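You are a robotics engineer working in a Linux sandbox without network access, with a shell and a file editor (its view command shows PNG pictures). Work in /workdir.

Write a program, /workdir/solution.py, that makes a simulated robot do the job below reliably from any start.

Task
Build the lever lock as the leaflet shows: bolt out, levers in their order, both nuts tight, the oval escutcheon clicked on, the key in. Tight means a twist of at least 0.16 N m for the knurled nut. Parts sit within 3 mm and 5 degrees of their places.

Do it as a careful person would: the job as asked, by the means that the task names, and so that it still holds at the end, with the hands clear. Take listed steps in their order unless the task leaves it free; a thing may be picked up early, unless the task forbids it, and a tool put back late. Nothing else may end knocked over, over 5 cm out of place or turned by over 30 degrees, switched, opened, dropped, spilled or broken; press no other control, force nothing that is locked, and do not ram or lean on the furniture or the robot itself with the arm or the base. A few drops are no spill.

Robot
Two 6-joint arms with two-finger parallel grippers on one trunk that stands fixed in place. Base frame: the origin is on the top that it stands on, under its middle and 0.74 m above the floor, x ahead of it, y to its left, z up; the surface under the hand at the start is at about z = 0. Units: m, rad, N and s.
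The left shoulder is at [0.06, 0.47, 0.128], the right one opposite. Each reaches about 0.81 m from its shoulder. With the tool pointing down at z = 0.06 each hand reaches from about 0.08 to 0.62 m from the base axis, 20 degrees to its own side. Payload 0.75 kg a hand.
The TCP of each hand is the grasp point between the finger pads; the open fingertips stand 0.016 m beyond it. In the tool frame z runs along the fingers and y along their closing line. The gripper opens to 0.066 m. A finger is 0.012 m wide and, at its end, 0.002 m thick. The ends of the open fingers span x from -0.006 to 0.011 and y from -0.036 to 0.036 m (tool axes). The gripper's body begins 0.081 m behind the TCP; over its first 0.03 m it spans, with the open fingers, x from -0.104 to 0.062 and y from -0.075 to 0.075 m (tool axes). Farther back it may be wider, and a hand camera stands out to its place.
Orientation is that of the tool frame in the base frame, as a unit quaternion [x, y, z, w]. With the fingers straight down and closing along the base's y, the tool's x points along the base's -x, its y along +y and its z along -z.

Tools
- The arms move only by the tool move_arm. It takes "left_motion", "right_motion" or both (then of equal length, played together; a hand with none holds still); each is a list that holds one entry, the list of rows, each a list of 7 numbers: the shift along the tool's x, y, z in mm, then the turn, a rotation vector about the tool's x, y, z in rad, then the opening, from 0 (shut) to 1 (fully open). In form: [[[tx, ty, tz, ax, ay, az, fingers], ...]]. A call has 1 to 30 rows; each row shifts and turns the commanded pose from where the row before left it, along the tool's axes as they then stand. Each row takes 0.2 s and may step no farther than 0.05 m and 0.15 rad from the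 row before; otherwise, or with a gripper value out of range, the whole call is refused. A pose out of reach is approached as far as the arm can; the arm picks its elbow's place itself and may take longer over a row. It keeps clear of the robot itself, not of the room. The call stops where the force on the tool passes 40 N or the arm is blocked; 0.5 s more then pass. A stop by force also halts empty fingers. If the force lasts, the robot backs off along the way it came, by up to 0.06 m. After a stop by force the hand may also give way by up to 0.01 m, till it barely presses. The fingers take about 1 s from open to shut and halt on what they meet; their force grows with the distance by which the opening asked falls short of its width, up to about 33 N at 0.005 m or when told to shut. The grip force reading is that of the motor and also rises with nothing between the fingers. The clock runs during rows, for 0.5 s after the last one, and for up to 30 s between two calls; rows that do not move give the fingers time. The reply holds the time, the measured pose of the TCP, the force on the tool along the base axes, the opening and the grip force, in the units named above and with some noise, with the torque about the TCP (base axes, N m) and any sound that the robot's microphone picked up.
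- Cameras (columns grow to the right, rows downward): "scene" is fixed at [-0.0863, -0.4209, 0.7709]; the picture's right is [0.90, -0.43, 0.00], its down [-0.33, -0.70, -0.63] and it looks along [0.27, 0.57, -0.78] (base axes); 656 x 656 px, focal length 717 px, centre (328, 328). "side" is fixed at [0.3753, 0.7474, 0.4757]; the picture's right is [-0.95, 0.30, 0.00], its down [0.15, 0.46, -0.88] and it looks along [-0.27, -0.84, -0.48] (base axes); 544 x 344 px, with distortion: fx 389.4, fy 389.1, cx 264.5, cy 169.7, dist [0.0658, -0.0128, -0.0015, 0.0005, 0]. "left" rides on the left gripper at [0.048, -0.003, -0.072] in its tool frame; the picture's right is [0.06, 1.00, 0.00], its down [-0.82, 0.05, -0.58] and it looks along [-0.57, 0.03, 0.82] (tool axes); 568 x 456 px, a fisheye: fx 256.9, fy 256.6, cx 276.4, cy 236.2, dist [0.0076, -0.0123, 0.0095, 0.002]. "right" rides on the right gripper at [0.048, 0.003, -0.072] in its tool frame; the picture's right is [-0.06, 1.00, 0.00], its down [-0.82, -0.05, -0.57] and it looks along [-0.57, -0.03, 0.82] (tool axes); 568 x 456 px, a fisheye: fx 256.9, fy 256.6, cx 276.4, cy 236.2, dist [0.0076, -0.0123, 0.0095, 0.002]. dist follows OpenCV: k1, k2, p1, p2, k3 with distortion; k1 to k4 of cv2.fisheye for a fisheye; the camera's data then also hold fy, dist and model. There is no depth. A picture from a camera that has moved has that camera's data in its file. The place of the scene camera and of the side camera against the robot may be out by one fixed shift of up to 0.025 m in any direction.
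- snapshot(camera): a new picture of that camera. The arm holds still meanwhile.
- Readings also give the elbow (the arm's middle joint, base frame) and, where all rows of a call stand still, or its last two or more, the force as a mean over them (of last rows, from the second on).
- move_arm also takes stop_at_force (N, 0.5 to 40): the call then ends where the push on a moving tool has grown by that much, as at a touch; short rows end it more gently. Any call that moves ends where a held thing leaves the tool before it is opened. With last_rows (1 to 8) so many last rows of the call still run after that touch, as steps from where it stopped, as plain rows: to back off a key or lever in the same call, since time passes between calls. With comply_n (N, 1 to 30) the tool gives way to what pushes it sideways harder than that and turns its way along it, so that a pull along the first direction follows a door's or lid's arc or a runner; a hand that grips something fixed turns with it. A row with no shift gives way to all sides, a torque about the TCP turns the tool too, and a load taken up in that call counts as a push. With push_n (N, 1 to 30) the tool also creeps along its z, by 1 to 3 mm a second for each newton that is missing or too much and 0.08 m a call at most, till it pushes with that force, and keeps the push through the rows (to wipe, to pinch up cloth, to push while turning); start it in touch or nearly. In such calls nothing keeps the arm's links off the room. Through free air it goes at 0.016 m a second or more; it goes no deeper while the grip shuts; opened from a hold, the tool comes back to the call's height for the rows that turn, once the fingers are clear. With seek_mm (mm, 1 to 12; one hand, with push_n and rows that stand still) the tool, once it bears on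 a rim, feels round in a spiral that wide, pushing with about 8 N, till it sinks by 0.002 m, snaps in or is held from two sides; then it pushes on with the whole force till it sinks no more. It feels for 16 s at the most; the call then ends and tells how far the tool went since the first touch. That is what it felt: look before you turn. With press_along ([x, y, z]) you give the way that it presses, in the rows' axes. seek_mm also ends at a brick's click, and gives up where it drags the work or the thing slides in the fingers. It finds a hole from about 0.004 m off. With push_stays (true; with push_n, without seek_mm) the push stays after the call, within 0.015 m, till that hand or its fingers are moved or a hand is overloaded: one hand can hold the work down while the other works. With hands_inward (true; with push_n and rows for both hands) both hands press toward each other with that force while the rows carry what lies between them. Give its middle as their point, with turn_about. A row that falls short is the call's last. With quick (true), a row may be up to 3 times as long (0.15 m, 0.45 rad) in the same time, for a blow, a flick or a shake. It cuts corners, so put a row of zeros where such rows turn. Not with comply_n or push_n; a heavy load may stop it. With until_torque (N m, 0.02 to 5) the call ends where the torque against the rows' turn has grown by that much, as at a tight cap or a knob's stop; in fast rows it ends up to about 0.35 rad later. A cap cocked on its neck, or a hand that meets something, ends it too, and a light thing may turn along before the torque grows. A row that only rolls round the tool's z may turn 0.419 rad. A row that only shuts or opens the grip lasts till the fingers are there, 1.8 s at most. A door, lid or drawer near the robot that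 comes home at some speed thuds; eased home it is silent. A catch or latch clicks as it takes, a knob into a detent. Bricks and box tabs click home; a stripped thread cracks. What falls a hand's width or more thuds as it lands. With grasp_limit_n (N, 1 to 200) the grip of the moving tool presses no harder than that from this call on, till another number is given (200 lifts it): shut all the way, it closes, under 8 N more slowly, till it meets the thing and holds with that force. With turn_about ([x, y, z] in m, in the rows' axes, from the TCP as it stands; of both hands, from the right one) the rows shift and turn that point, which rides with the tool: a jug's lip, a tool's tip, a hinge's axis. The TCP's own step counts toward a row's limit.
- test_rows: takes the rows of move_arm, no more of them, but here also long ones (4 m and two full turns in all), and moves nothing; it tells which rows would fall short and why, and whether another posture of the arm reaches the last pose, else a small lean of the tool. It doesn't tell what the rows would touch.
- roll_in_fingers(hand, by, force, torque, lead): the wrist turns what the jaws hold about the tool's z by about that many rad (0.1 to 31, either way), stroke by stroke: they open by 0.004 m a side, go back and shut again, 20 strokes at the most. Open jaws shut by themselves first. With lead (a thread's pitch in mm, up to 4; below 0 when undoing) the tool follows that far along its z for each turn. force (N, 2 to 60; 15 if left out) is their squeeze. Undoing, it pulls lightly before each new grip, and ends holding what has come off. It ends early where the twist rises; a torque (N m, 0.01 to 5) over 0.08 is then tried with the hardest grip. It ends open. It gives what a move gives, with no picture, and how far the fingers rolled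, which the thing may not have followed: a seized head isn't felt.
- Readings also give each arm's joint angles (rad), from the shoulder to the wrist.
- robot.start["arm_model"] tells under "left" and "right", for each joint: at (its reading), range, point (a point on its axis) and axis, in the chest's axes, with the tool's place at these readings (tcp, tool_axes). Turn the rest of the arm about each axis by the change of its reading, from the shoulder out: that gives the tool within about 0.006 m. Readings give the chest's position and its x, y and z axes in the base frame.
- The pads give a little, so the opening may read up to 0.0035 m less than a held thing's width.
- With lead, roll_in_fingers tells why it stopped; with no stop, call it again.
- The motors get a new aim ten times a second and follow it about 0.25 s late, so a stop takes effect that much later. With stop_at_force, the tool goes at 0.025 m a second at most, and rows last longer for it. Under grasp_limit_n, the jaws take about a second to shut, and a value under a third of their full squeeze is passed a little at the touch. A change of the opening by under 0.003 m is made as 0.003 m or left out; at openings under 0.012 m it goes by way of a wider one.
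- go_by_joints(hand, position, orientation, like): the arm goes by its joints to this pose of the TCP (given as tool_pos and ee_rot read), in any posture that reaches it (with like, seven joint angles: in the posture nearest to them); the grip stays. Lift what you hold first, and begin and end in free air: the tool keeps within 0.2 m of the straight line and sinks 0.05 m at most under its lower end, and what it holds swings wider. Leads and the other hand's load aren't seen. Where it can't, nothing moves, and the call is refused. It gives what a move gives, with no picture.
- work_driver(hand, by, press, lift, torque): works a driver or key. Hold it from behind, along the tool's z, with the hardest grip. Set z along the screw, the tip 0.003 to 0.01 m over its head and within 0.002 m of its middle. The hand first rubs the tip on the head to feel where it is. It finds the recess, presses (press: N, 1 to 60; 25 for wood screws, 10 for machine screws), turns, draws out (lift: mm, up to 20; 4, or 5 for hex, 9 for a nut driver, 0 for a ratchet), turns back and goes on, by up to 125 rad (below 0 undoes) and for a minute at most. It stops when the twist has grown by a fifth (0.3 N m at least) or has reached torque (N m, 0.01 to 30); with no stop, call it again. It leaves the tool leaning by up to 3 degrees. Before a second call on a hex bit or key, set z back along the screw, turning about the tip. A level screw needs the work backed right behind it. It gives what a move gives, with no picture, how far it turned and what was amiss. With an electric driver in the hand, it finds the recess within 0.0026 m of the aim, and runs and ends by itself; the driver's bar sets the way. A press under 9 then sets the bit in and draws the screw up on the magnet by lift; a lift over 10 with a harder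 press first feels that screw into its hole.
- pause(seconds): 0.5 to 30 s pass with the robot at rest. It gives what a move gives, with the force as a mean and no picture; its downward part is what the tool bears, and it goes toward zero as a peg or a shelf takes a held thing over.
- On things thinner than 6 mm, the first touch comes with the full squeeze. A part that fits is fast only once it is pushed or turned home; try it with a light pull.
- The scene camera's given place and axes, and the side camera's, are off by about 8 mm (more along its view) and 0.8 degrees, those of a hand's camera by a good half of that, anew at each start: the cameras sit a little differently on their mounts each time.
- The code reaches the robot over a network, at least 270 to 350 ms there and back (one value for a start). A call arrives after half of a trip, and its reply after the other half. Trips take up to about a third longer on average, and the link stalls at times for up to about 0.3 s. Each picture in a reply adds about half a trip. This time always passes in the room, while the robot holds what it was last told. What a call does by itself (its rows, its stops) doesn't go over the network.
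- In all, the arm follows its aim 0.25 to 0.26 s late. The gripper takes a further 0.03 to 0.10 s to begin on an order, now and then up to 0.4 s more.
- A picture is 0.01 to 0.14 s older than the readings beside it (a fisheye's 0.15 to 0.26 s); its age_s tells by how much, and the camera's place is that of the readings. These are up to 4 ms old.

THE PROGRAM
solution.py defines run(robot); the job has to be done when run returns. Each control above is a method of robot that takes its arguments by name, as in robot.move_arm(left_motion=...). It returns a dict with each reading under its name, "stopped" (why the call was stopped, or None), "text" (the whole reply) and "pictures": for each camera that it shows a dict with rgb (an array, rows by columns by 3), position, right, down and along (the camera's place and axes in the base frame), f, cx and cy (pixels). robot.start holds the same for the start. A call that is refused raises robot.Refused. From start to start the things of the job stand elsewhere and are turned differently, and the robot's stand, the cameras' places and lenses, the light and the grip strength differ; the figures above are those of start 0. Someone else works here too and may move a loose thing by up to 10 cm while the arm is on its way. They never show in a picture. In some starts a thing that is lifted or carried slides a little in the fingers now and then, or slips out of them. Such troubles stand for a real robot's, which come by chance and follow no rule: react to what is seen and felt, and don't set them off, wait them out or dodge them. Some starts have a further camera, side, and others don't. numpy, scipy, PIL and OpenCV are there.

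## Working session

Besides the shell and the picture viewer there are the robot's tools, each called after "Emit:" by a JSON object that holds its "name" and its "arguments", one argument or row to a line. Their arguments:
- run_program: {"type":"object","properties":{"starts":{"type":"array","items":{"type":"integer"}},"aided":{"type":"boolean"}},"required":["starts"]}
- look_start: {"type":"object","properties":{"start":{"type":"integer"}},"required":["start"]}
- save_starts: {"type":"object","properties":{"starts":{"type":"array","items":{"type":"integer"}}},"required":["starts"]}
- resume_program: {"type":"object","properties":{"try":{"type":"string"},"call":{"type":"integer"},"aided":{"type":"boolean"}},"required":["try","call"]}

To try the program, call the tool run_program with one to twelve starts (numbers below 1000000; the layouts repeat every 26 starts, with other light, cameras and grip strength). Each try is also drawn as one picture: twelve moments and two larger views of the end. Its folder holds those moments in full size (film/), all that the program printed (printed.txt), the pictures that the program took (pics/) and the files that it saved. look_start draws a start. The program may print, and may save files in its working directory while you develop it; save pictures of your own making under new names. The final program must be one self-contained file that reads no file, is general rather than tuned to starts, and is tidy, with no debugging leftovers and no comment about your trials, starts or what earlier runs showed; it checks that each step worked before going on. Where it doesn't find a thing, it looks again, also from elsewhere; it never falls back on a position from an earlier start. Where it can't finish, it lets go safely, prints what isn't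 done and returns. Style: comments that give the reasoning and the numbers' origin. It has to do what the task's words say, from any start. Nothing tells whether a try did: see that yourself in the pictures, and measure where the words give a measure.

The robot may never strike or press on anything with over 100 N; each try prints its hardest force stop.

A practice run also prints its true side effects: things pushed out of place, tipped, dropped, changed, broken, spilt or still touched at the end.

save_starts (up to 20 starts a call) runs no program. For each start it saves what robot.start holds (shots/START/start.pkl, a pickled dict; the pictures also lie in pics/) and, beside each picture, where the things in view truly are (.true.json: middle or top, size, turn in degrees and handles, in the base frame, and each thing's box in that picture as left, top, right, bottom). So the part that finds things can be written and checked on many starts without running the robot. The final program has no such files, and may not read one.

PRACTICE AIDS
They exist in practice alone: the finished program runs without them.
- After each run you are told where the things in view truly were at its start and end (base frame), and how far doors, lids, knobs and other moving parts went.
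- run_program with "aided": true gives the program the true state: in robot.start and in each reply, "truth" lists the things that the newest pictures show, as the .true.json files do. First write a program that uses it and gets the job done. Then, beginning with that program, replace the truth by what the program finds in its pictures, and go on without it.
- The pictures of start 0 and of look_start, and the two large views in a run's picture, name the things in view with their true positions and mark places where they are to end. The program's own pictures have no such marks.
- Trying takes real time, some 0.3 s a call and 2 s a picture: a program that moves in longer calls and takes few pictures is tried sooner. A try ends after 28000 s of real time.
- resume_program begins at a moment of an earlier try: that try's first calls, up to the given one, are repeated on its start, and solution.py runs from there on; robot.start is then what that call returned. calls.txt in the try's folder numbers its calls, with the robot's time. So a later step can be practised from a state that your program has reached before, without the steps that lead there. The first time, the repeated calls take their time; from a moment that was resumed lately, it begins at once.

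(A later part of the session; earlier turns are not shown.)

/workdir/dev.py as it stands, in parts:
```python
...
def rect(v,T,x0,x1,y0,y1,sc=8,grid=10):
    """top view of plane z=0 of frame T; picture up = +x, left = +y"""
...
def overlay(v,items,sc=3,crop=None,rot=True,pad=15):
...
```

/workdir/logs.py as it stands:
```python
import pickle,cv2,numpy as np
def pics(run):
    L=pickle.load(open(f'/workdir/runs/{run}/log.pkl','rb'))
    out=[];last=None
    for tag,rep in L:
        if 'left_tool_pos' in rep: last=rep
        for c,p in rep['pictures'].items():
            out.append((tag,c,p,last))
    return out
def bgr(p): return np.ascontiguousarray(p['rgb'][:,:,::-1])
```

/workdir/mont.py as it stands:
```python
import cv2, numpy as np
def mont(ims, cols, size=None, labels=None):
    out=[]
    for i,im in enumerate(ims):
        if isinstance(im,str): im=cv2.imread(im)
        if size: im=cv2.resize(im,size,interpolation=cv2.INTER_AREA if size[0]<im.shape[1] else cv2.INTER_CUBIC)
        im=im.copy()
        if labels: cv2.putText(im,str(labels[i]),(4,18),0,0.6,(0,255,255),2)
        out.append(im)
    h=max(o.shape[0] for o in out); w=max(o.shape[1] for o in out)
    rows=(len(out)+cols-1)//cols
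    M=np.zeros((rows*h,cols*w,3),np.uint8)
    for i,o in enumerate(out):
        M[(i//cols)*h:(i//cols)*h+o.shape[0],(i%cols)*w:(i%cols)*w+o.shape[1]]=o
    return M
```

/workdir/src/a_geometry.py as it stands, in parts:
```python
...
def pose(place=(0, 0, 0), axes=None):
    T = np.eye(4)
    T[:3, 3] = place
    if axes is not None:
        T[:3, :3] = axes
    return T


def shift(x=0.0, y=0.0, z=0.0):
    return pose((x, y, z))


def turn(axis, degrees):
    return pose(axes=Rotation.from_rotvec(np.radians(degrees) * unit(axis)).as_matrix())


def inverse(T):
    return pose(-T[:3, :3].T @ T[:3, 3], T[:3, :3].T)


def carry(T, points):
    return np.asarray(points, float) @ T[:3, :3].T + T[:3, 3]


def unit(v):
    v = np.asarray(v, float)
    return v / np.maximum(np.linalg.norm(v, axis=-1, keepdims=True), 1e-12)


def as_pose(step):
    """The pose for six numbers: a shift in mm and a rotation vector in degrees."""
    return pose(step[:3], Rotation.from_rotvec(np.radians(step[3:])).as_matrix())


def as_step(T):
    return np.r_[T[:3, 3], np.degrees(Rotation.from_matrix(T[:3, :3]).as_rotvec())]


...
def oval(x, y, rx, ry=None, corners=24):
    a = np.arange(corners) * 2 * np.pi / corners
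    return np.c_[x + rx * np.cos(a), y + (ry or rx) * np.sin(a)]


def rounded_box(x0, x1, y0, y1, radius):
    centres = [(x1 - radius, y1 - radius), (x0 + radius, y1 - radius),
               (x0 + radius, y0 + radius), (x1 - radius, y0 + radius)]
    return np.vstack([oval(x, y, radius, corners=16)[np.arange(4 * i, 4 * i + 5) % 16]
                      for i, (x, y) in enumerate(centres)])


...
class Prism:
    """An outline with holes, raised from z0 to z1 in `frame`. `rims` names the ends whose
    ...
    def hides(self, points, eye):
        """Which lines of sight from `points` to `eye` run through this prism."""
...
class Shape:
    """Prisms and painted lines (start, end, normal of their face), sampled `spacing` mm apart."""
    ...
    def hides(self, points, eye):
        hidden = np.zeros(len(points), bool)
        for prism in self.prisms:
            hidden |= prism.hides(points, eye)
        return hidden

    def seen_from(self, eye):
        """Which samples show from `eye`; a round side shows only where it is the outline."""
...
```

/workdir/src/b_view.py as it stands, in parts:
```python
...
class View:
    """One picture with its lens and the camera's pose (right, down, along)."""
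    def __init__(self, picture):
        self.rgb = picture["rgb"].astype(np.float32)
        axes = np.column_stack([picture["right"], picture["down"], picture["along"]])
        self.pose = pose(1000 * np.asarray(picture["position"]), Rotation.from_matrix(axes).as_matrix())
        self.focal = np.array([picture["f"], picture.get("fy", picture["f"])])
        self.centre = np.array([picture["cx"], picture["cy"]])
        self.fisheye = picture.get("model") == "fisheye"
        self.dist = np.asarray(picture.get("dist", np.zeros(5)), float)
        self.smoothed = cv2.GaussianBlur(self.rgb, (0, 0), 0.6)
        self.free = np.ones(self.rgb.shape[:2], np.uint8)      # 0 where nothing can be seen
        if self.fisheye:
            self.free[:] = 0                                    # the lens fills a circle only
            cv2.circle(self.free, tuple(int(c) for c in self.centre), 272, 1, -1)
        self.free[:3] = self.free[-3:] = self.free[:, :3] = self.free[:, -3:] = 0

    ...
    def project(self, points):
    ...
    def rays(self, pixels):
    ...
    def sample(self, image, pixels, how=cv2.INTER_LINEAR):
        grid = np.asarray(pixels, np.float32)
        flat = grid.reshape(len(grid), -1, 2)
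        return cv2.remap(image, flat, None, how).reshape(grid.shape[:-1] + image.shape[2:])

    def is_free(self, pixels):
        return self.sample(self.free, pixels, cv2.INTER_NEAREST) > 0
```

View /workdir/v/a.png

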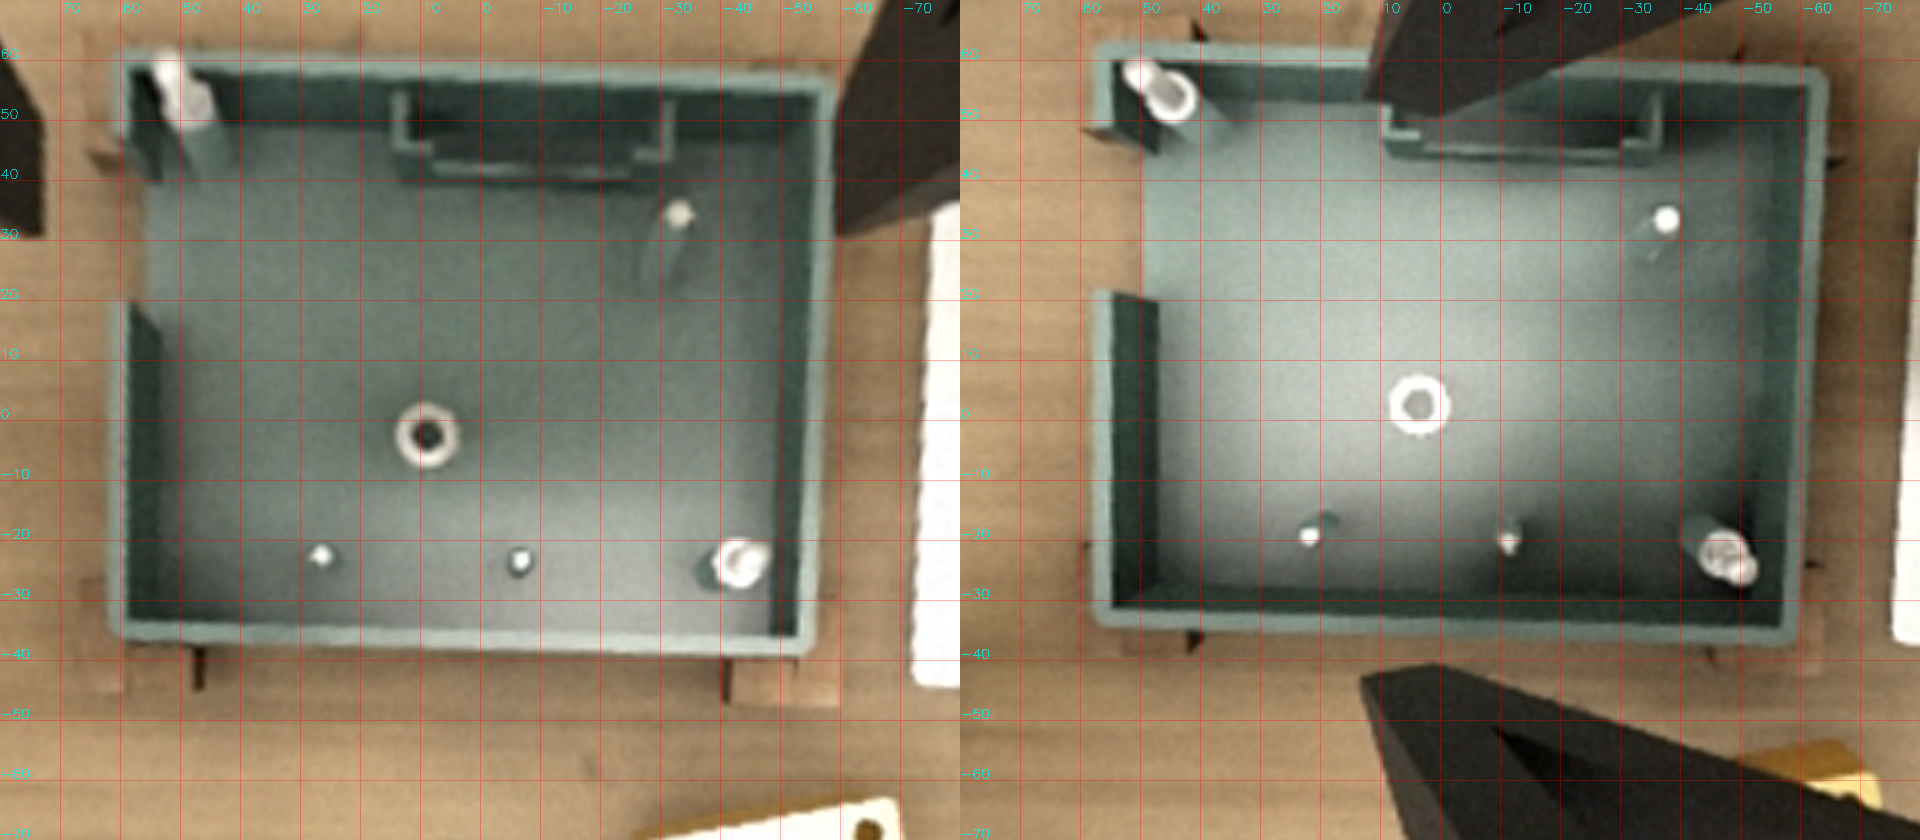

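```bash
cd /workdir; cat >> src/b_view.py <<'E'
    def edge_maps(self, spread):
        """Edge strength (0 to 1) in eight directions, each widened by `spread` pixels."""
        if spread not in self.maps:
            level = self.smoothed.mean(2) + 40
            gx, gy = (cv2.Sobel(self.smoothed, cv2.CV_32F, i, 1 - i, scale=1 / 8) / level[..., None]
                      for i in (1, 0))
            xx, xy, yy = (gx * gx).mean(2), (gx * gy).mean(2), (gy * gy).mean(2)
            strength = np.sqrt(np.hypot(xx - yy, 2 * xy))
            strength = strength ** 2 / (strength ** 2 + 0.035 ** 2) * self.free
            angle = np.arctan2(2 * xy, xx - yy)
            disc = cv2.getStructuringElement(cv2.MORPH_ELLIPSE, (2 * spread + 1,) * 2)
            maps = []
            for k in range(8):
                along = strength * np.maximum(np.cos(angle - k * np.pi / 4), 0) ** 2
                maps.append(cv2.GaussianBlur(cv2.dilate(along.astype(np.float32), disc), (0, 0), 0.4 + spread / 2))
            self.maps[spread] = np.array(maps)
        return self.maps[spread]

    def outline(self, shape, T, others=(), skip=()):
        """The shape's visible samples: their indices, pixels, normals in the picture and weights."""
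        seen = shape.seen_from(carry(inverse(T), self.eye)) & ~np.isin(shape.tags, skip)
        index = np.flatnonzero(seen)
        points = carry(T, shape.points[index])
        pixels = self.project(points)
        keep = self.is_free(pixels) if len(index) else np.zeros(0, bool)
        lifted = points + 0.5 * unit(self.eye - points)
        for other, place in others:
            back = inverse(place)
            keep[keep] = ~other.hides(carry(back, lifted[keep]), carry(back, self.eye))
        index, points, pixels = index[keep], points[keep], pixels[keep]
        tangents = shape.tangents[index] @ T[:3, :3].T
        along = unit(self.project(points + 0.2 * tangents) - pixels)
        broadside = np.linalg.norm(np.cross(tangents, unit(self.eye - points)), axis=1)
        return index, pixels, along[:, ::-1] * (1, -1), shape.weights[index] * broadside

    def trace(self, pixels, normals, reach):
        """Looks `reach` pixels to both sides of each pixel for the likeliest edge. Gives its
        offset, its strength (0 to 1) and which way it turns brighter."""
        steps = np.arange(-reach - 1.5, reach + 1.6, 0.5)
        along = normals[:, ::-1] * (1, -1)
        line = pixels[:, None] + normals[:, None] * steps[:, None]
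        profile = sum(self.sample(self.smoothed, line + k * along[:, None]) for k in (-1, 0, 1)) / 3
        slope = profile[:, 2:] - profile[:, :-2]
        steep = np.sqrt((slope ** 2).mean(2))
        strength = steep / (profile[:, 1:-1].mean(2) + 40)
        strength = strength ** 2 / (strength ** 2 + 0.03 ** 2) * self.is_free(line[:, 1:-1])
        peak = (steep[:, 1:-1] >= steep[:, :-2]) & (steep[:, 1:-1] > steep[:, 2:])
        merit = peak * strength[:, 1:-1] * steep[:, 1:-1] ** 0.3 * np.exp(-(steps[2:-2] / (reach + 0.5)) ** 2)
        rows, best = np.arange(len(pixels)), merit.argmax(1) + 1
        left, mid, right = (steep[rows, best + k] for k in (-1, 0, 1))
        offset = steps[best + 1] + 0.25 * np.clip((right - left) / np.maximum(2 * mid - left - right, 1e-6), -1, 1)
        found = strength[rows, best] * (merit.max(1) > 0)
        return offset, found, slope[rows, best].mean(1) / np.maximum(mid, 1e-6)


class Fit:
    """A fitted pose, how much of the shape's visible edges was found there (0 to 1), how many
    samples that rests on, and the uncertainty of each of its six numbers."""

    def __init__(self, T, support=0.0, count=0.0, sigma=None):
        self.pose, self.support, self.count, self.sigma = T, support, count, sigma


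def fit(shape, start, views, reaches=(4, 3, 2, 1.5), prior=None, slack=(20, 20, 20, 20, 20, 20),
        others=(), skip=()):
    """Moves the shape till its edges lie on those in the pictures. `slack` is how far (mm, degrees,
    in the shape's own axes) the pose is expected to differ from `prior`. A seventh unknown takes
    up glare, which makes bright faces look a fraction of a pixel wider all round."""
    T, glare, sigma = start, 0.0, np.array(slack, float)
    prior = start if prior is None else prior
    pull = np.diag(1 / np.r_[slack, 0.4] ** 2)
    support = count = 0.0
    for reach in reaches:
        traces = []
        for view in views:
            index, pixels, normals, weights = view.outline(shape, T, others, skip)
            if len(index):
                offset, found, sign = view.trace(pixels, normals, reach)
                aims = (pixels * normals).sum(1) + offset
                traces.append((view, shape.points[index], normals, aims, weights, found, sign))
        if not traces:
            return Fit(T, sigma=sigma)
        for _ in range(3):
            H, g = pull.copy(), -pull @ np.r_[as_step(inverse(prior) @ T), glare]
            support = count = 0.0
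            for view, points, normals, aims, weights, found, sign in traces:
                at = view.project(carry(T, points))
                across = np.stack([((view.project(carry(T, points + 0.05 * axis)) - at) * normals).sum(1)
                                   for axis in (X, Y, Z)], 1) / 0.05
                J = np.c_[across, np.radians(np.cross(points, across)), -sign]
                miss = aims - (at * normals).sum(1) + glare * sign
                # Neighbouring samples err together, so each counts as if it were off by a pixel.
                w = weights * found / (1 + (miss / (0.3 * reach + 0.1)) ** 2) ** 2
                H += J.T @ (J * w[:, None])
                g += J.T @ (w * miss)
                support += (weights * found * np.exp(-(miss / 1.2) ** 2)).sum()
                count += weights.sum()
            step = np.linalg.solve(H, g)
            T, glare = T @ as_pose(step[:6]), glare + step[6]
        sigma = np.sqrt(np.diag(np.linalg.inv(H)))[:6]
    return Fit(T, support / max(count, 1e-6), count, sigma)


def sweep(view, shape, poses, radius, spread=2, others=(), skip=(), keep=4):
    """Slides the shape, at each of the poses, up to `radius` pixels over the picture. Gives the
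    best (score, pose); a slide is taken as a swing of the pose about the camera."""
    maps = view.edge_maps(spread)
    height, width = maps.shape[1:]
    steps = np.arange(-(radius // spread) * spread, radius + 1, spread)
    slides = np.stack(np.meshgrid(steps, steps), -1).reshape(-1, 2)
    results = []
    for T in poses:
        index, pixels, normals, weights = view.outline(shape, T, others, skip)
        if len(index) < 8:
            continue
        some = slice(None, None, len(index) // 200 + 1)
        way = np.round(np.arctan2(normals[some, 1], normals[some, 0]) * 8 / np.pi).astype(int) % 8
        at = np.round(pixels[some]).astype(int) + slides[:, None]
        scores = maps[way, np.clip(at[..., 1], 0, height - 1), np.clip(at[..., 0], 0, width - 1)]
        scores = scores @ weights[some] / weights[some].sum()
        middle = pixels.mean(0)
        a, b = view.rays(np.array([middle, middle + slides[scores.argmax()]]))
        swing = pose(axes=Rotation.from_rotvec(np.cross(a, b)).as_matrix())
        results.append((scores.max(), pose(view.eye) @ swing @ pose(-view.eye) @ T))
    return sorted(results, key=lambda result: -result[0])[:keep]

E
sed -i 's/^        self.smoothed = cv2.GaussianBlur(self.rgb, (0, 0), 0.6)/&\n        self.maps = {}/' src/b_view.py
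cat >> dev.py <<'E'
def dark_mask(v,th=62):
    """crude finger mask for offline work"""
    g=cv2.GaussianBlur(v.rgb,(0,0),1.0)
    m=((g.max(2)<th)&((g[...,1]-g[...,0])<4)).astype(np.uint8)
    m=cv2.morphologyEx(m,cv2.MORPH_OPEN,np.ones((5,5),np.uint8))
    n,l=cv2.connectedComponents(m)
    keep=set(l[:,0])|set(l[:,-1])|set(l[-1]); keep.discard(0)
    return np.isin(l,list(keep))
def common_mask(V,th=0.85):
    med=np.percentile(np.array([v.rgb.max(2) for v in V]),75,axis=0)
    m=(med<75).astype(np.uint8)
    m=cv2.dilate(m,np.ones((7,7),np.uint8))
    for v in V: v.free[m>0]=0
def bundle(make,params,free,obs,rounds=(2,1.5,1.5),fixpose=False,verbose=True,psig=3.0,slack=None,skip=()):
    """make(params,counts)->Shape ; obs: list of [view,T,others]; refines params[free] and each T"""
    p0=dict(params); params=dict(params); glare=np.zeros(len(obs)); T0=[o[1].copy() for o in obs]
    for reach in rounds:
        S=make(params,None)
        dS=[]
        for k in free:
            q=dict(params); q[k]+=0.02; dS.append((make(q,S.counts).points-S.points)/0.02)
        dS=np.array(dS).reshape(len(free),len(S.points),3)
        tr=[]
        for v,T,oth in obs:
            idx,px,n,w=v.outline(S,T,oth,skip); off,f,sg=v.trace(px,n,reach)
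            tr.append((idx,n,(px*n).sum(1)+off,w*f,sg))
        dp=np.zeros(len(free)); N=len(free)+7*len(obs)
        for it in range(5):
            H=np.zeros((N,N)); g=np.zeros(N); rms=[]
            pts=S.points+np.tensordot(dp,dS,1)
            for j,(o,(idx,n,aim,w,sg)) in enumerate(zip(obs,tr)):
                v,T,_=o; P=pts[idx]; at=v.project(carry(T,P))
                ac=np.stack([((v.project(carry(T,P+0.05*a))-at)*n).sum(1) for a in (X,Y,Z)],1)/0.05
                J=np.c_[(dS[:,idx]*ac).sum(2).T,ac,np.radians(np.cross(P,ac)),-sg]
                r=aim-(at*n).sum(1)+glare[j]*sg
                ww=w/(1+(r/(0.3*reach+0.1))**2)**2
                ii=np.r_[np.arange(len(free)),len(free)+7*j+np.arange(7)]
                H[np.ix_(ii,ii)]+=J.T@(J*ww[:,None]); g[ii]+=J.T@(ww*r)
                sl=np.r_[[1e-3]*6 if fixpose else (slack if slack is not None else [50]*6),0.4]
                jj=ii[-7:]; H[jj,jj]+=1/sl**2; g[jj]-=np.r_[as_step(inverse(T0[j])@T),glare[j]]/sl**2
                rms.append(np.sqrt((ww*r*r).sum()/max(ww.sum(),1e-6)))
            for i,k in enumerate(free):
                H[i,i]+=1/psig**2; g[i]-=(params[k]+dp[i]-p0[k])/psig**2
            st=np.linalg.solve(H,g); dp+=st[:len(free)]
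            for j,o in enumerate(obs):
                s=st[len(free)+7*j:][:7]; o[1]=o[1]@as_pose(s[:6]); glare[j]+=s[6]
        for i,k in enumerate(free): params[k]+=dp[i]
    sg=np.sqrt(np.diag(np.linalg.inv(H)))
    if verbose:
        print(' '.join(f"{k}={params[k]:.2f}({sg[i]:.2f})" for i,k in enumerate(free)))
        print('rms',np.array(rms),'glare',glare)
    return params
E
cat > m_case.py <<'E'
from dev import *
import types
def case(q,counts=None):
    q=types.SimpleNamespace(**q)
    a,b,w=q.a,q.b,q.w
    wall=[(q.g1,b),(a-1.5,b),(a,b-1.5),(a,-b+1.5),(a-1.5,-b),(-a+1.5,-b),(-a,-b+1.5),(-a,b-1.5),(-a+1.5,b),(q.g0,b),(q.g0,b-w),(-a+w,b-w),(-a+w,-b+w),(a-w,-b+w),(a-w,b-w),(q.g1,b-w)]
    pr=[Prism(wall,q.fl,q.h),Prism(rounded_box(-a,a,-b,b,2),0,q.fl,rims=''),
        Prism(oval(q.kx,q.ky,q.kr),q.fl,q.kh,[oval(q.kx,q.ky,q.ki)],rims='t',tag='bush')]
    for x,y in ((q.s1x,q.s1y),(q.s2x,q.s2y)):
        pr+=[Prism(oval(x,y,q.pr),q.fl,q.ph,rims='ts'),Prism(oval(x,y,q.sr),q.ph,q.sh,rims='ts')]
    pr+=[Prism(oval(q.vx,q.vy,q.vr),q.fl,q.vh,rims='s'),Prism(oval(q.vx,q.vy,q.vr2),q.vh,q.vh2,rims='t')]
    for x,y in ((q.w1x,q.w1y),(q.w2x,q.w2y)):
        pr+=[Prism(oval(x,y,q.wr),q.fl,q.wh,rims='s'),Prism(oval(x,y,q.wr2),q.wh,q.wh2,rims='t')]
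    t=q.ct
    pr+=[Prism([(a-w,q.c1),(q.cx,q.c1),(q.cx,q.c1-q.cl),(q.cx-t,q.c1-q.cl),(q.cx-t,q.c1+t),(a-w,q.c1+t)],q.fl,q.ch),
         Prism([(a-w,q.c0),(q.cx,q.c0),(q.cx,q.c0+q.cl),(q.cx-t,q.c0+q.cl),(q.cx-t,q.c0-t),(a-w,q.c0-t)],q.fl,q.ch),
         Prism(box(q.cx-t,q.cx,q.c0+q.cl,q.c1-q.cl),q.fl,q.ch2,rims='tb')]
    return Shape(pr,lines=[((q.g0,b,q.fl),(q.g1,b,q.fl),Z)],counts=counts)
Q=dict(a=50,b=62,w=3,g0=9,g1=38,fl=3,h=24,kx=-15,ky=8,kr=6,ki=3,kh=5,s1x=40,s1y=52,s2x=-38,s2y=-50,pr=4.5,ph=24,sr=2.8,sh=36,
 vx=23,vy=-36,vr=3,vh=27,vr2=2,vh2=30,w1x=-37,w1y=26,w2x=-37,w2y=-10,wr=2,wh=12,wr2=1.2,wh2=14,ct=2,c1=10,c0=-36,cx=39,cl=5,ch=16,ch2=8)
if __name__=='__main__':
    P=pics('005_start2'); V=[View(p[2]) for p in P]; common_mask(V[:21]); common_mask(V[21:])
    C=shift(261,130,12); S=case(Q); obs=[]
    import time
    for v in V[:10]:
        t=time.time()
        c=sweep(v,S,[C@shift(z=dz)@turn(Z,a) for a in (-4,-2,0,2,4) for dz in (-8,0,8)],36,3)
        fs=[fit(S,T,[v],(8,6,4,3,2,1.5)) for s,T in c]
        f=max(fs,key=lambda f:f.support); print(time.time()-t,[round(f.support,2) for f in fs],as_step(inverse(C)@f.pose))
        obs.append([v,f.pose,()])
    Q=bundle(case,Q,['w','g0','g1','fl','h','kx','ky','kr','ki','s1x','s1y','s2x','s2y','vx','vy','w1x','w1y','w2x','w2y','c0','c1','cx','ch'],obs,(4,4,3,3,2))
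    Q=bundle(case,Q,[k for k in Q if k not in 'ab'],obs,(3,3,2,2,1.5,1.5))
    pickle.dump((Q,[o[1] for o in obs]),open('case_fit.pkl','wb'))
    S=case(Q)
    cv2.imwrite('v/a.png',mont([overlay(obs[i][0],[(S,obs[i][1])],3,True) for i in (1,4,6,7)],2))
E
python3 m_case.py
```

```text
0.6082167625427246 [np.float64(0.73), np.float64(0.73), np.float64(0.73), np.float64(0.73)] [14.14  2.47 -7.47  1.38 -3.38 -1.33]
0.630302906036377 [np.float64(0.71), np.float64(0.71), np.float64(0.71), np.float64(0.72)] [ 9.67  2.13 -8.58  1.31 -3.02 -1.88]
0.6518621444702148 [np.float64(0.7), np.float64(0.7), np.float64(0.7), np.float64(0.5)] [13.63 -2.07 -6.07  1.18 -3.67 -1.82]
0.6015725135803223 [np.float64(0.7), np.float64(0.7), np.float64(0.6), np.float64(0.44)] [13.58 -1.74 -4.89  1.05 -3.73 -1.84]
0.6436221599578857 [np.float64(0.65), np.float64(0.65), np.float64(0.64), np.float64(0.65)] [10.45 -2.89 -8.54  1.54 -3.04 -1.91]
0.6495275497436523 [np.float64(0.69), np.float64(0.57), np.float64(0.69), np.float64(0.69)] [ 9.02 -2.63 -8.83  1.31 -3.35 -1.75]
0.6466836929321289 [np.float64(0.63), np.float64(0.63), np.float64(0.55), np.float64(0.52)] [  3.75   1.4  -12.58   2.47  -3.02  -1.66]
0.6739857196807861 [np.float64(0.52), np.float64(0.6), np.float64(0.46), np.float64(0.41)] [  4.96  -1.96 -10.5    1.9   -2.6   -2.25]
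0.6684069633483887 [np.float64(0.48), np.float64(0.56), np.float64(0.44), np.float64(0.45)] [10.06 -8.15 -0.21 -0.21 -3.14 -2.8 ]
0.5795397758483887 [np.float64(0.69), np.float64(0.69), np.float64(0.68), np.float64(0.69)] [ 8.42 -0.19 -7.05  1.16 -3.78 -1.81]
w=3.16(0.03) g0=8.33(0.12) g1=35.55(0.13) fl=1.55(0.12) h=21.29(0.11) kx=-14.15(0.16) ky=7.88(0.16) kr=6.34(0.15) ki=1.41(0.18) s1x=40.98(0.11) s1y=49.45(0.10) s2x=-37.82(0.12) s2y=-49.69(0.12) vx=21.98(0.11) vy=-33.98(0.11) w1x=-34.45(0.21) w1y=25.93(0.17) w2x=-34.60(0.23) w2y=-9.99(0.17) c0=-34.87(0.13) c1=10.82(0.12) cx=38.79(0.05) ch=15.65(0.22)
rms [0.22 0.2  0.22 0.23 0.27 0.25 0.26 0.25 0.25 0.22] glare [ 0.02 -0.03 -0.06 -0.06  0.02  0.02 -0.01 -0.06  0.01 -0.03]
w=3.11(0.04) g0=8.36(0.12) g1=35.55(0.13) fl=1.79(1.00) h=21.68(1.00) kx=-14.33(0.16) ky=7.78(0.19) kr=6.80(0.17) ki=1.43(0.17) kh=4.69(1.03) s1x=40.94(0.08) s1y=49.00(0.08) s2x=-37.96(0.16) s2y=-49.53(0.15) pr=4.11(0.06) ph=21.59(1.02) sr=2.47(0.07) sh=33.77(1.03) vx=22.00(0.11) vy=-33.99(0.11) vr=2.99(0.10) vh=27.00(3.00) vr2=1.79(0.11) vh2=30.70(1.03) w1x=-34.01(0.15) w1y=26.01(0.14) w2x=-33.98(0.16) w2y=-9.99(0.15) wr=2.37(0.14) wh=12.00(3.00) wr2=1.33(0.09) wh2=15.63(1.02) ct=1.64(0.08) c1=11.08(0.13) c0=-34.84(0.13) cx=38.42(0.06) cl=3.32(0.18) ch=16.64(1.01) ch2=9.00(1.01)
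rms [0.19 0.17 0.19 0.19 0.2  0.2  0.2  0.19 0.2  0.18] glare [0.06 0.04 0.01 0.01 0.07 0.07 0.05 0.02 0.05 0.04]
```

View /workdir/v/a.png

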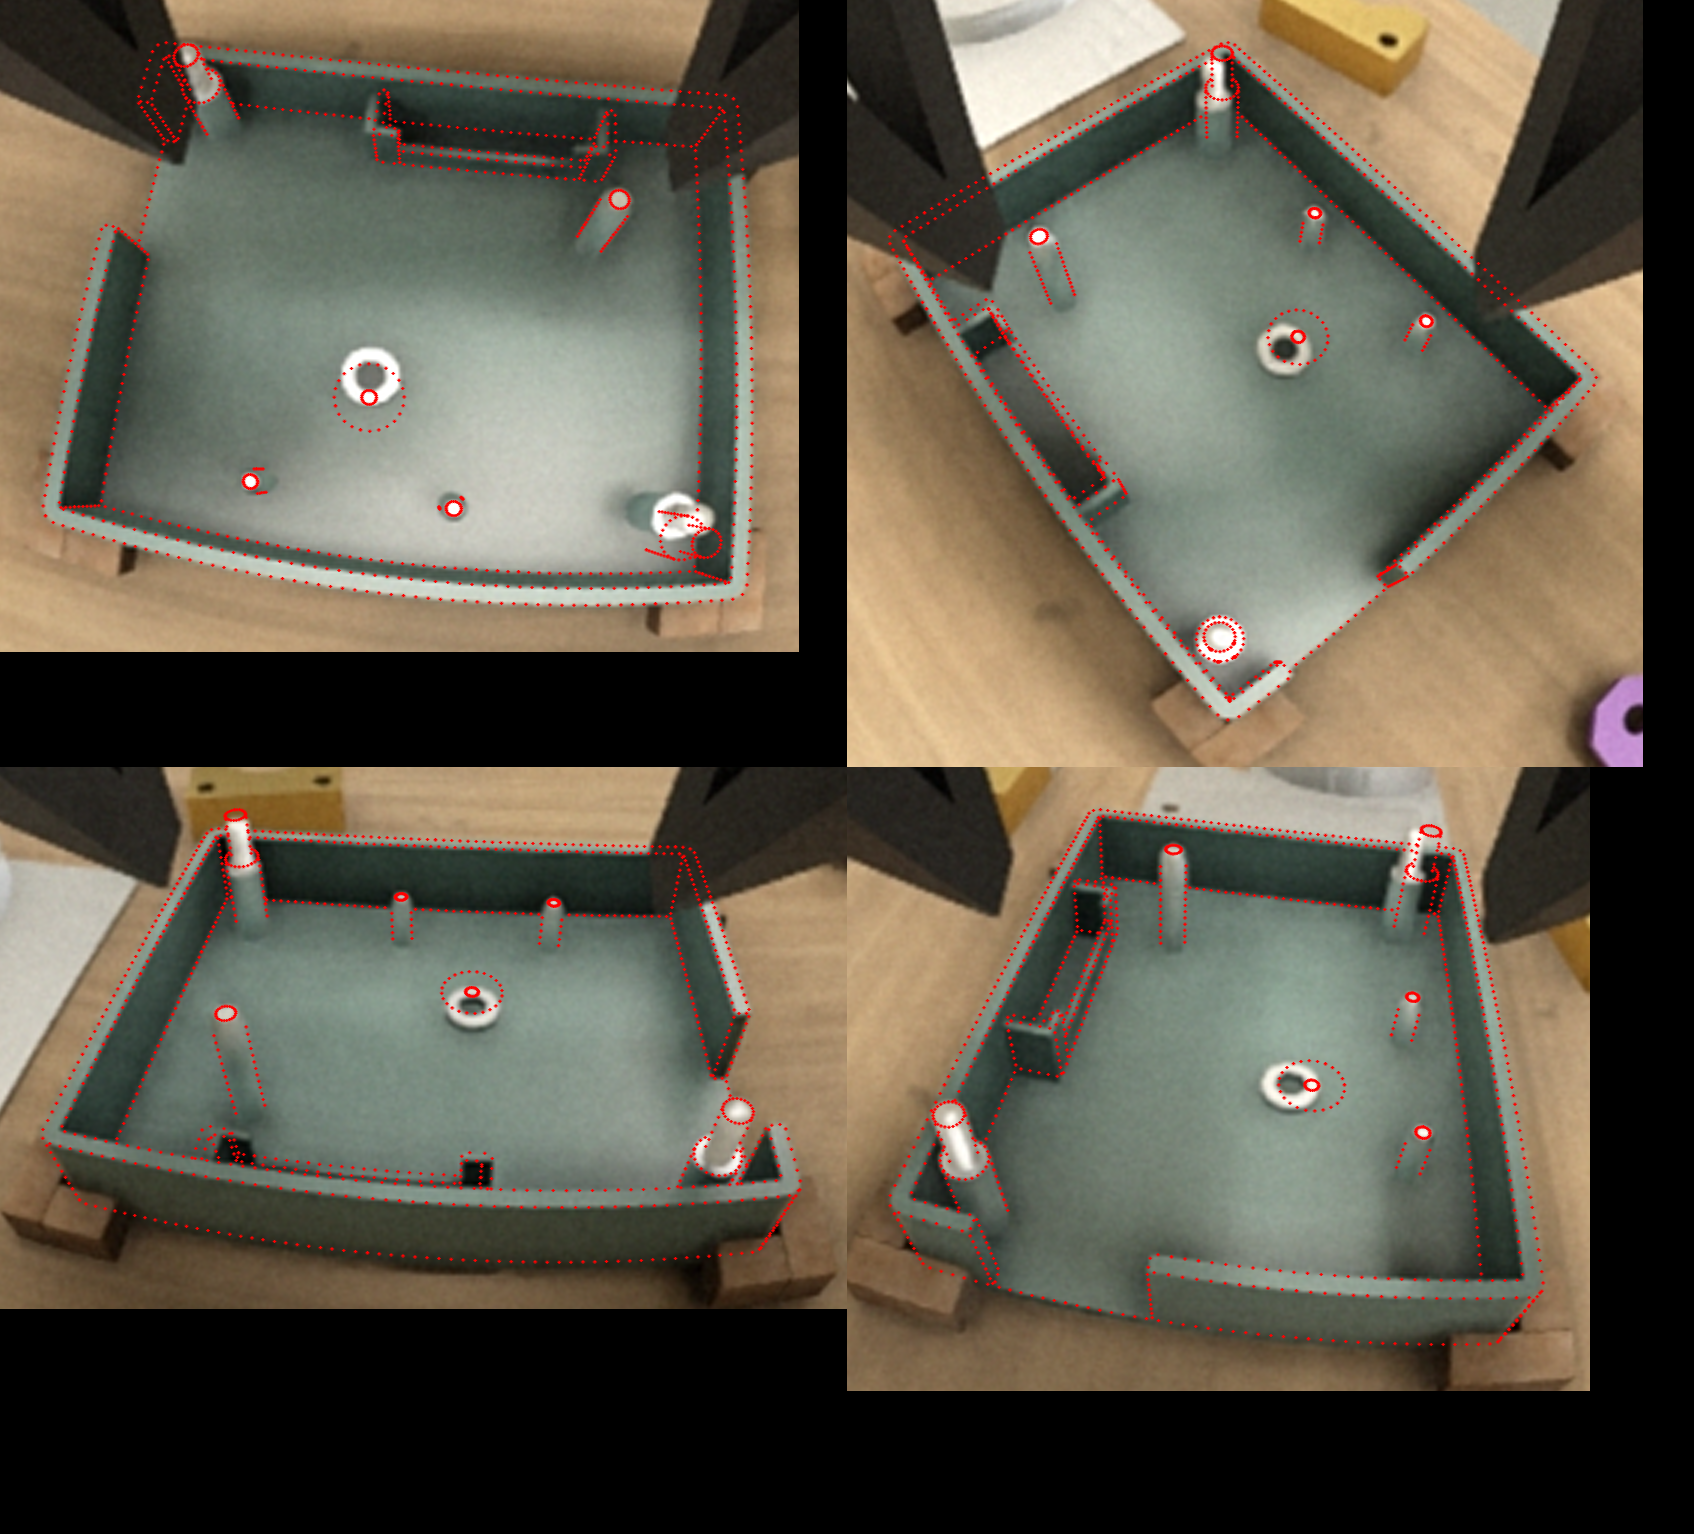

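```bash
cd /workdir; cat > m_case2.py <<'E'
from m_case import *
Q,Ts=pickle.load(open('case_fit.pkl','rb'))
for k in ('fl','h','kh','ph','sh','vh2','wh2','ch','ch2'): Q[k]+=2.3
Q.update(h=24,kx=-10,ky=8,kr=6,ki=3,s2x=-34,s2y=-49,vh=30,wh=15.5,c1=10.5,c0=-34.5,cx=39.5,ct=2,cl=4.5,ch2=10)
P=pics('005_start2'); V=[View(p[2]) for p in P]; common_mask(V[:21]); common_mask(V[21:])
obs=[[v,T@shift(z=-2.3),()] for v,T in zip(V,Ts)]
fr=[k for k in Q if k not in ('a','b','h','vh','wh')]
Q=bundle(case,Q,fr,obs,(3,3,2,2,1.5,1.5))
pickle.dump((Q,[o[1] for o in obs]),open('case_fit2.pkl','wb'))
S=case(Q)
ims=[]
for i in (1,4,5,7,8,9):
    v,T,_=obs[i]; c=v.project(carry(T,[[40,-12,12]]))[0]
    cr=(c[0]-65,c[1]-50,c[0]+65,c[1]+50)
    ims.append(overlay(v,[(S,T)],5,cr))
cv2.imwrite('v/a.png',mont(ims,3))
E
python3 m_case2.py
```

```text
w=3.11(0.04) g0=8.35(0.12) g1=35.55(0.13) fl=4.12(0.10) kx=-10.00(0.07) ky=8.04(0.07) kr=5.76(0.06) ki=2.95(0.08) kh=6.93(0.15) s1x=40.94(0.08) s1y=49.01(0.08) s2x=-34.01(0.08) s2y=-47.98(0.09) pr=4.11(0.05) ph=23.93(0.16) sr=2.51(0.06) sh=35.69(0.22) vx=22.00(0.11) vy=-33.98(0.11) vr=2.99(0.10) vr2=1.79(0.11) vh2=33.04(0.27) w1x=-34.01(0.15) w1y=25.99(0.13) w2x=-33.98(0.16) w2y=-9.99(0.14) wr=2.35(0.13) wr2=1.33(0.09) wh2=17.99(0.23) ct=1.65(0.08) c1=11.08(0.14) c0=-34.81(0.13) cx=38.42(0.06) cl=3.37(0.19) ch=18.98(0.18) ch2=11.35(0.15)
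rms [0.18 0.16 0.19 0.19 0.2  0.19 0.2  0.19 0.19 0.17] glare [0.06 0.04 0.02 0.01 0.08 0.06 0.04 0.02 0.04 0.04]
```

View /workdir/v/a.png

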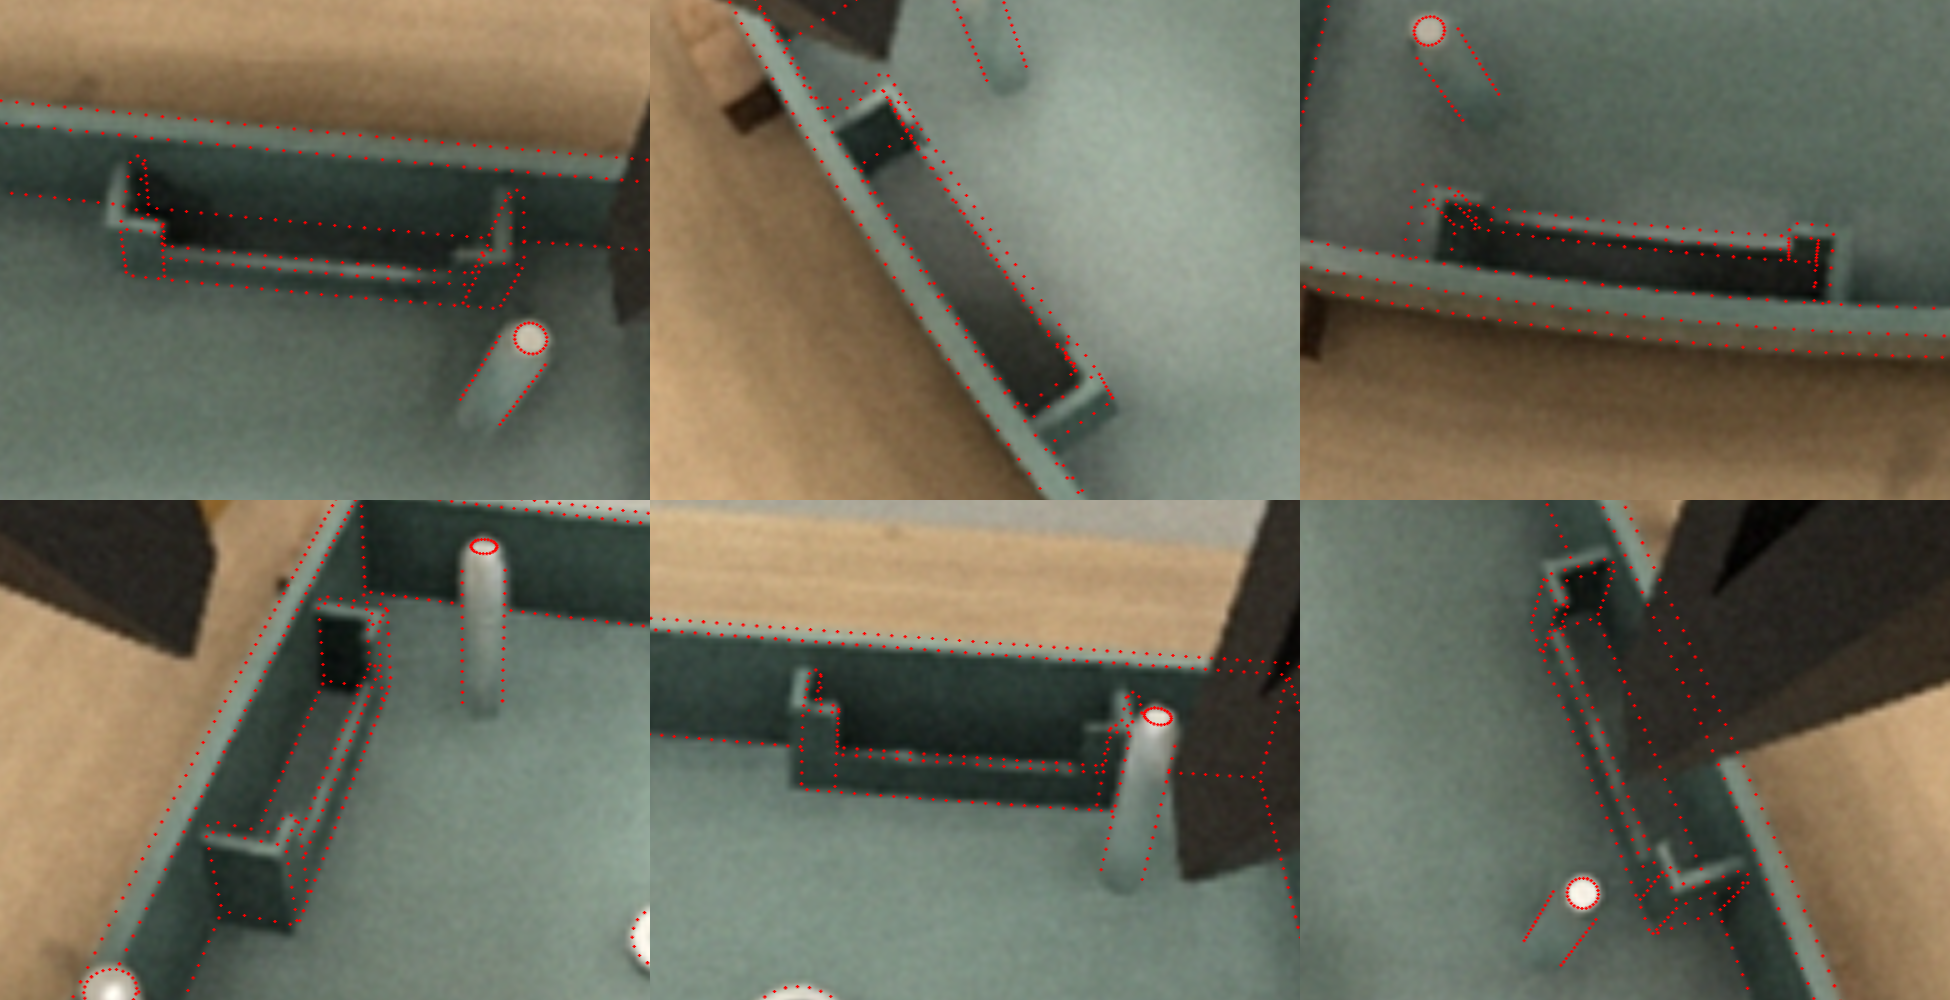

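```bash
cd /workdir; cat > m_case3.py <<'E'
from m_case import *
Q,Ts=pickle.load(open('case_fit2.pkl','rb'))
Q.update(c1=12.7,c0=-32.7,cx=39,ct=2,cl=5.5,ch2=11)
P=pics('005_start2'); V=[View(p[2]) for p in P]; common_mask(V[:21]); common_mask(V[21:])
obs=[[v,T,()] for v,T in zip(V,Ts)]
Q=bundle(case,Q,['c1','c0','cx','ct','cl','ch2','ch'],obs,(2,2,1.5,1.5))
pickle.dump((Q,[o[1] for o in obs]),open('case_fit3.pkl','wb'))
S=case(Q)
C=shift(261,130,12)
E={}
for i in range(len(V)):
    v=V[i]
    if i<10: T=obs[i][1]
    else:
        E0=(obs[1][1] if i<21 else C)
        c=sweep(v,S,[E0@shift(z=dz)@turn(Z,a) for a in (-4,-2,0,2,4) for dz in (-8,0,8)],30,3)
        fs=[fit(S,T,[v],(6,4,3,2,1.5),slack=(10,10,10,3,3,3)) for s,T in c]
        if not fs: continue
        f=max(fs,key=lambda f:f.support); T=f.pose
        print(i,P[i][0],round(f.support,2),round(f.count),as_step(inverse(C)@T),f.sigma)
        if f.support<0.5: continue
    E[i]=C@inverse(T)@v.pose
pickle.dump(E,open('cams5.pkl','wb'))
E
python3 m_case3.py
```

```text
c1=12.87(0.09) c0=-32.86(0.10) cx=38.49(0.06) ct=1.74(0.06) cl=5.06(0.14) ch2=11.22(0.15) ch=19.01(0.15)
rms [0.18 0.17 0.19 0.19 0.21 0.19 0.2  0.19 0.19 0.18] glare [0.06 0.04 0.01 0.02 0.08 0.05 0.05 0.02 0.05 0.03]
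10 red 0.77 258 [ -1.89   9.73 -19.75   2.9   -2.38  -2.25] [0.17 0.39 0.49 0.28 0.27 0.13]
11 purple 0.75 359 [ -2.17   6.77 -16.69   2.44  -2.16  -2.56] [0.08 0.24 0.22 0.15 0.25 0.14]
12 white 0.43 200 [  5.59  -3.65 -16.19   0.92  -6.57  -2.97] [0.45 0.88 1.   1.09 0.62 0.31]
13 green 0.33 163 [ -9.33   5.33 -21.21   3.17  -0.59  -3.16] [0.83 2.   1.48 1.03 0.79 0.58]
14 blue 0.73 120 [ -6.14  10.94 -25.14   4.2   -3.17  -0.5 ] [1.16 1.8  2.55 2.11 0.7  0.96]
16 blackside 0.47 27 [  7.08   6.63 -15.03   4.88  -1.58   1.73] [4.23 7.82 4.58 2.79 2.61 2.88]
17 ward 0.77 534 [ 7.05 -0.87 -5.64  1.15 -3.   -2.02] [0.18 0.09 0.2  0.15 0.14 0.08]
18 ward 0.7 563 [ 10.92 -13.21   2.8   -0.57  -2.64  -2.59] [0.61 0.14 0.33 0.17 0.14 0.16]
19 esc 0.54 185 [ 9.31 -2.62 -5.74  0.14 -2.35  0.92] [1.09 0.74 0.85 0.43 0.61 0.54]
20 esc 0.68 258 [ 19.45 -10.98   2.19  -0.02  -3.38  -3.17] [1.68 0.75 0.87 0.41 0.4  0.31]
21 cap 0.81 635 [-7.11 -0.97  1.53  1.91 -0.41  1.01] [0.06 0.16 0.17 0.12 0.19 0.08]
22 cap 0.74 747 [ 0.09  4.91  0.86  1.38 -0.13  1.18] [0.08 0.3  0.2  0.11 0.18 0.1 ]
23 cap 0.71 613 [ 8.21  2.15  1.78  0.86 -1.37  0.23] [0.12 0.62 0.23 0.11 0.18 0.14]
24 bolt 0.74 162 [-2.13 -6.08  4.49  0.38 -1.49  1.49] [0.5  0.85 1.48 0.52 0.5  0.27]
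25 bolt 0.7 282 [ -6.85  -3.46 -12.72  -1.36  -2.19   2.  ] [0.35 0.78 1.05 0.39 0.38 0.18]
26 bolt 0.71 313 [ 6.79  3.82 -0.97  1.29 -1.86  0.28] [0.45 1.98 0.88 0.24 0.45 0.16]
27 comb 0.74 53 [ 2.52  1.63 -0.2   1.46 -0.25  1.66] [1.06 1.43 0.99 0.47 0.69 0.42]
28 comb 0.66 50 [-6.2   5.66 11.59  0.    0.46  1.81] [3.08 5.05 0.94 0.78 0.64 2.11]
29 nut 0.75 430 [-1.06  1.64  1.96  1.53 -0.18  1.29] [0.37 1.43 0.67 0.19 0.27 0.14]
30 nut 0.7 343 [10.26 -2.58 -2.37  0.64 -2.24 -0.08] [0.59 3.35 0.75 0.2  0.39 0.24]
31 nut 0.72 445 [-2.17  2.06  3.45  1.34  0.2   1.1 ] [0.16 0.74 0.29 0.16 0.22 0.21]
32 nut 0.71 459 [ 9.96 -2.86 -1.66  0.53 -1.41  0.36] [0.2  1.82 0.38 0.16 0.28 0.23]
33 key 0.68 559 [15.21 -2.34  0.32  0.42 -1.85 -0.43] [0.45 1.79 0.56 0.16 0.28 0.22]
34 key 0.75 769 [-3.72  7.27  1.48  1.36  0.49  1.29] [0.23 0.54 0.43 0.15 0.22 0.12]
```

```bash
cd /workdir; cat > t.py <<'E'
from m_case import *
P=pics('005_start2'); V=[View(p[2]) for p in P]
E=pickle.load(open('cams5.pkl','rb'))
for i in E: V[i].pose=E[i]
C=shift(261,130,12)
ims=[rect(V[10],C@shift(z=12),40,90,100,190,10,5),rect(V[11],C@shift(z=12),-35,15,100,190,10,5),
rect(V[17],C@shift(z=16),-116,-66,-105,-15,10,5),rect(V[19],C@shift(z=13),-130,-80,-180,-90,10,5)]
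cv2.imwrite('v/a.png',mont(ims,2))
ims=[rect(V[21],C@shift(z=2),-65,55,-220,-80,7,10),rect(V[22],C@shift(z=13),-65,55,-220,-80,7,10),rect(V[24],C@shift(z=2),70,120,-200,-60,7,10),rect(V[24],C@shift(z=26),70,120,-200,-60,7,10)]
cv2.imwrite('v/b.png',np.vstack([mont(ims[:2],2),mont(ims[2:],2)]))
E
python3 t.py
```

```text
(no output)
```

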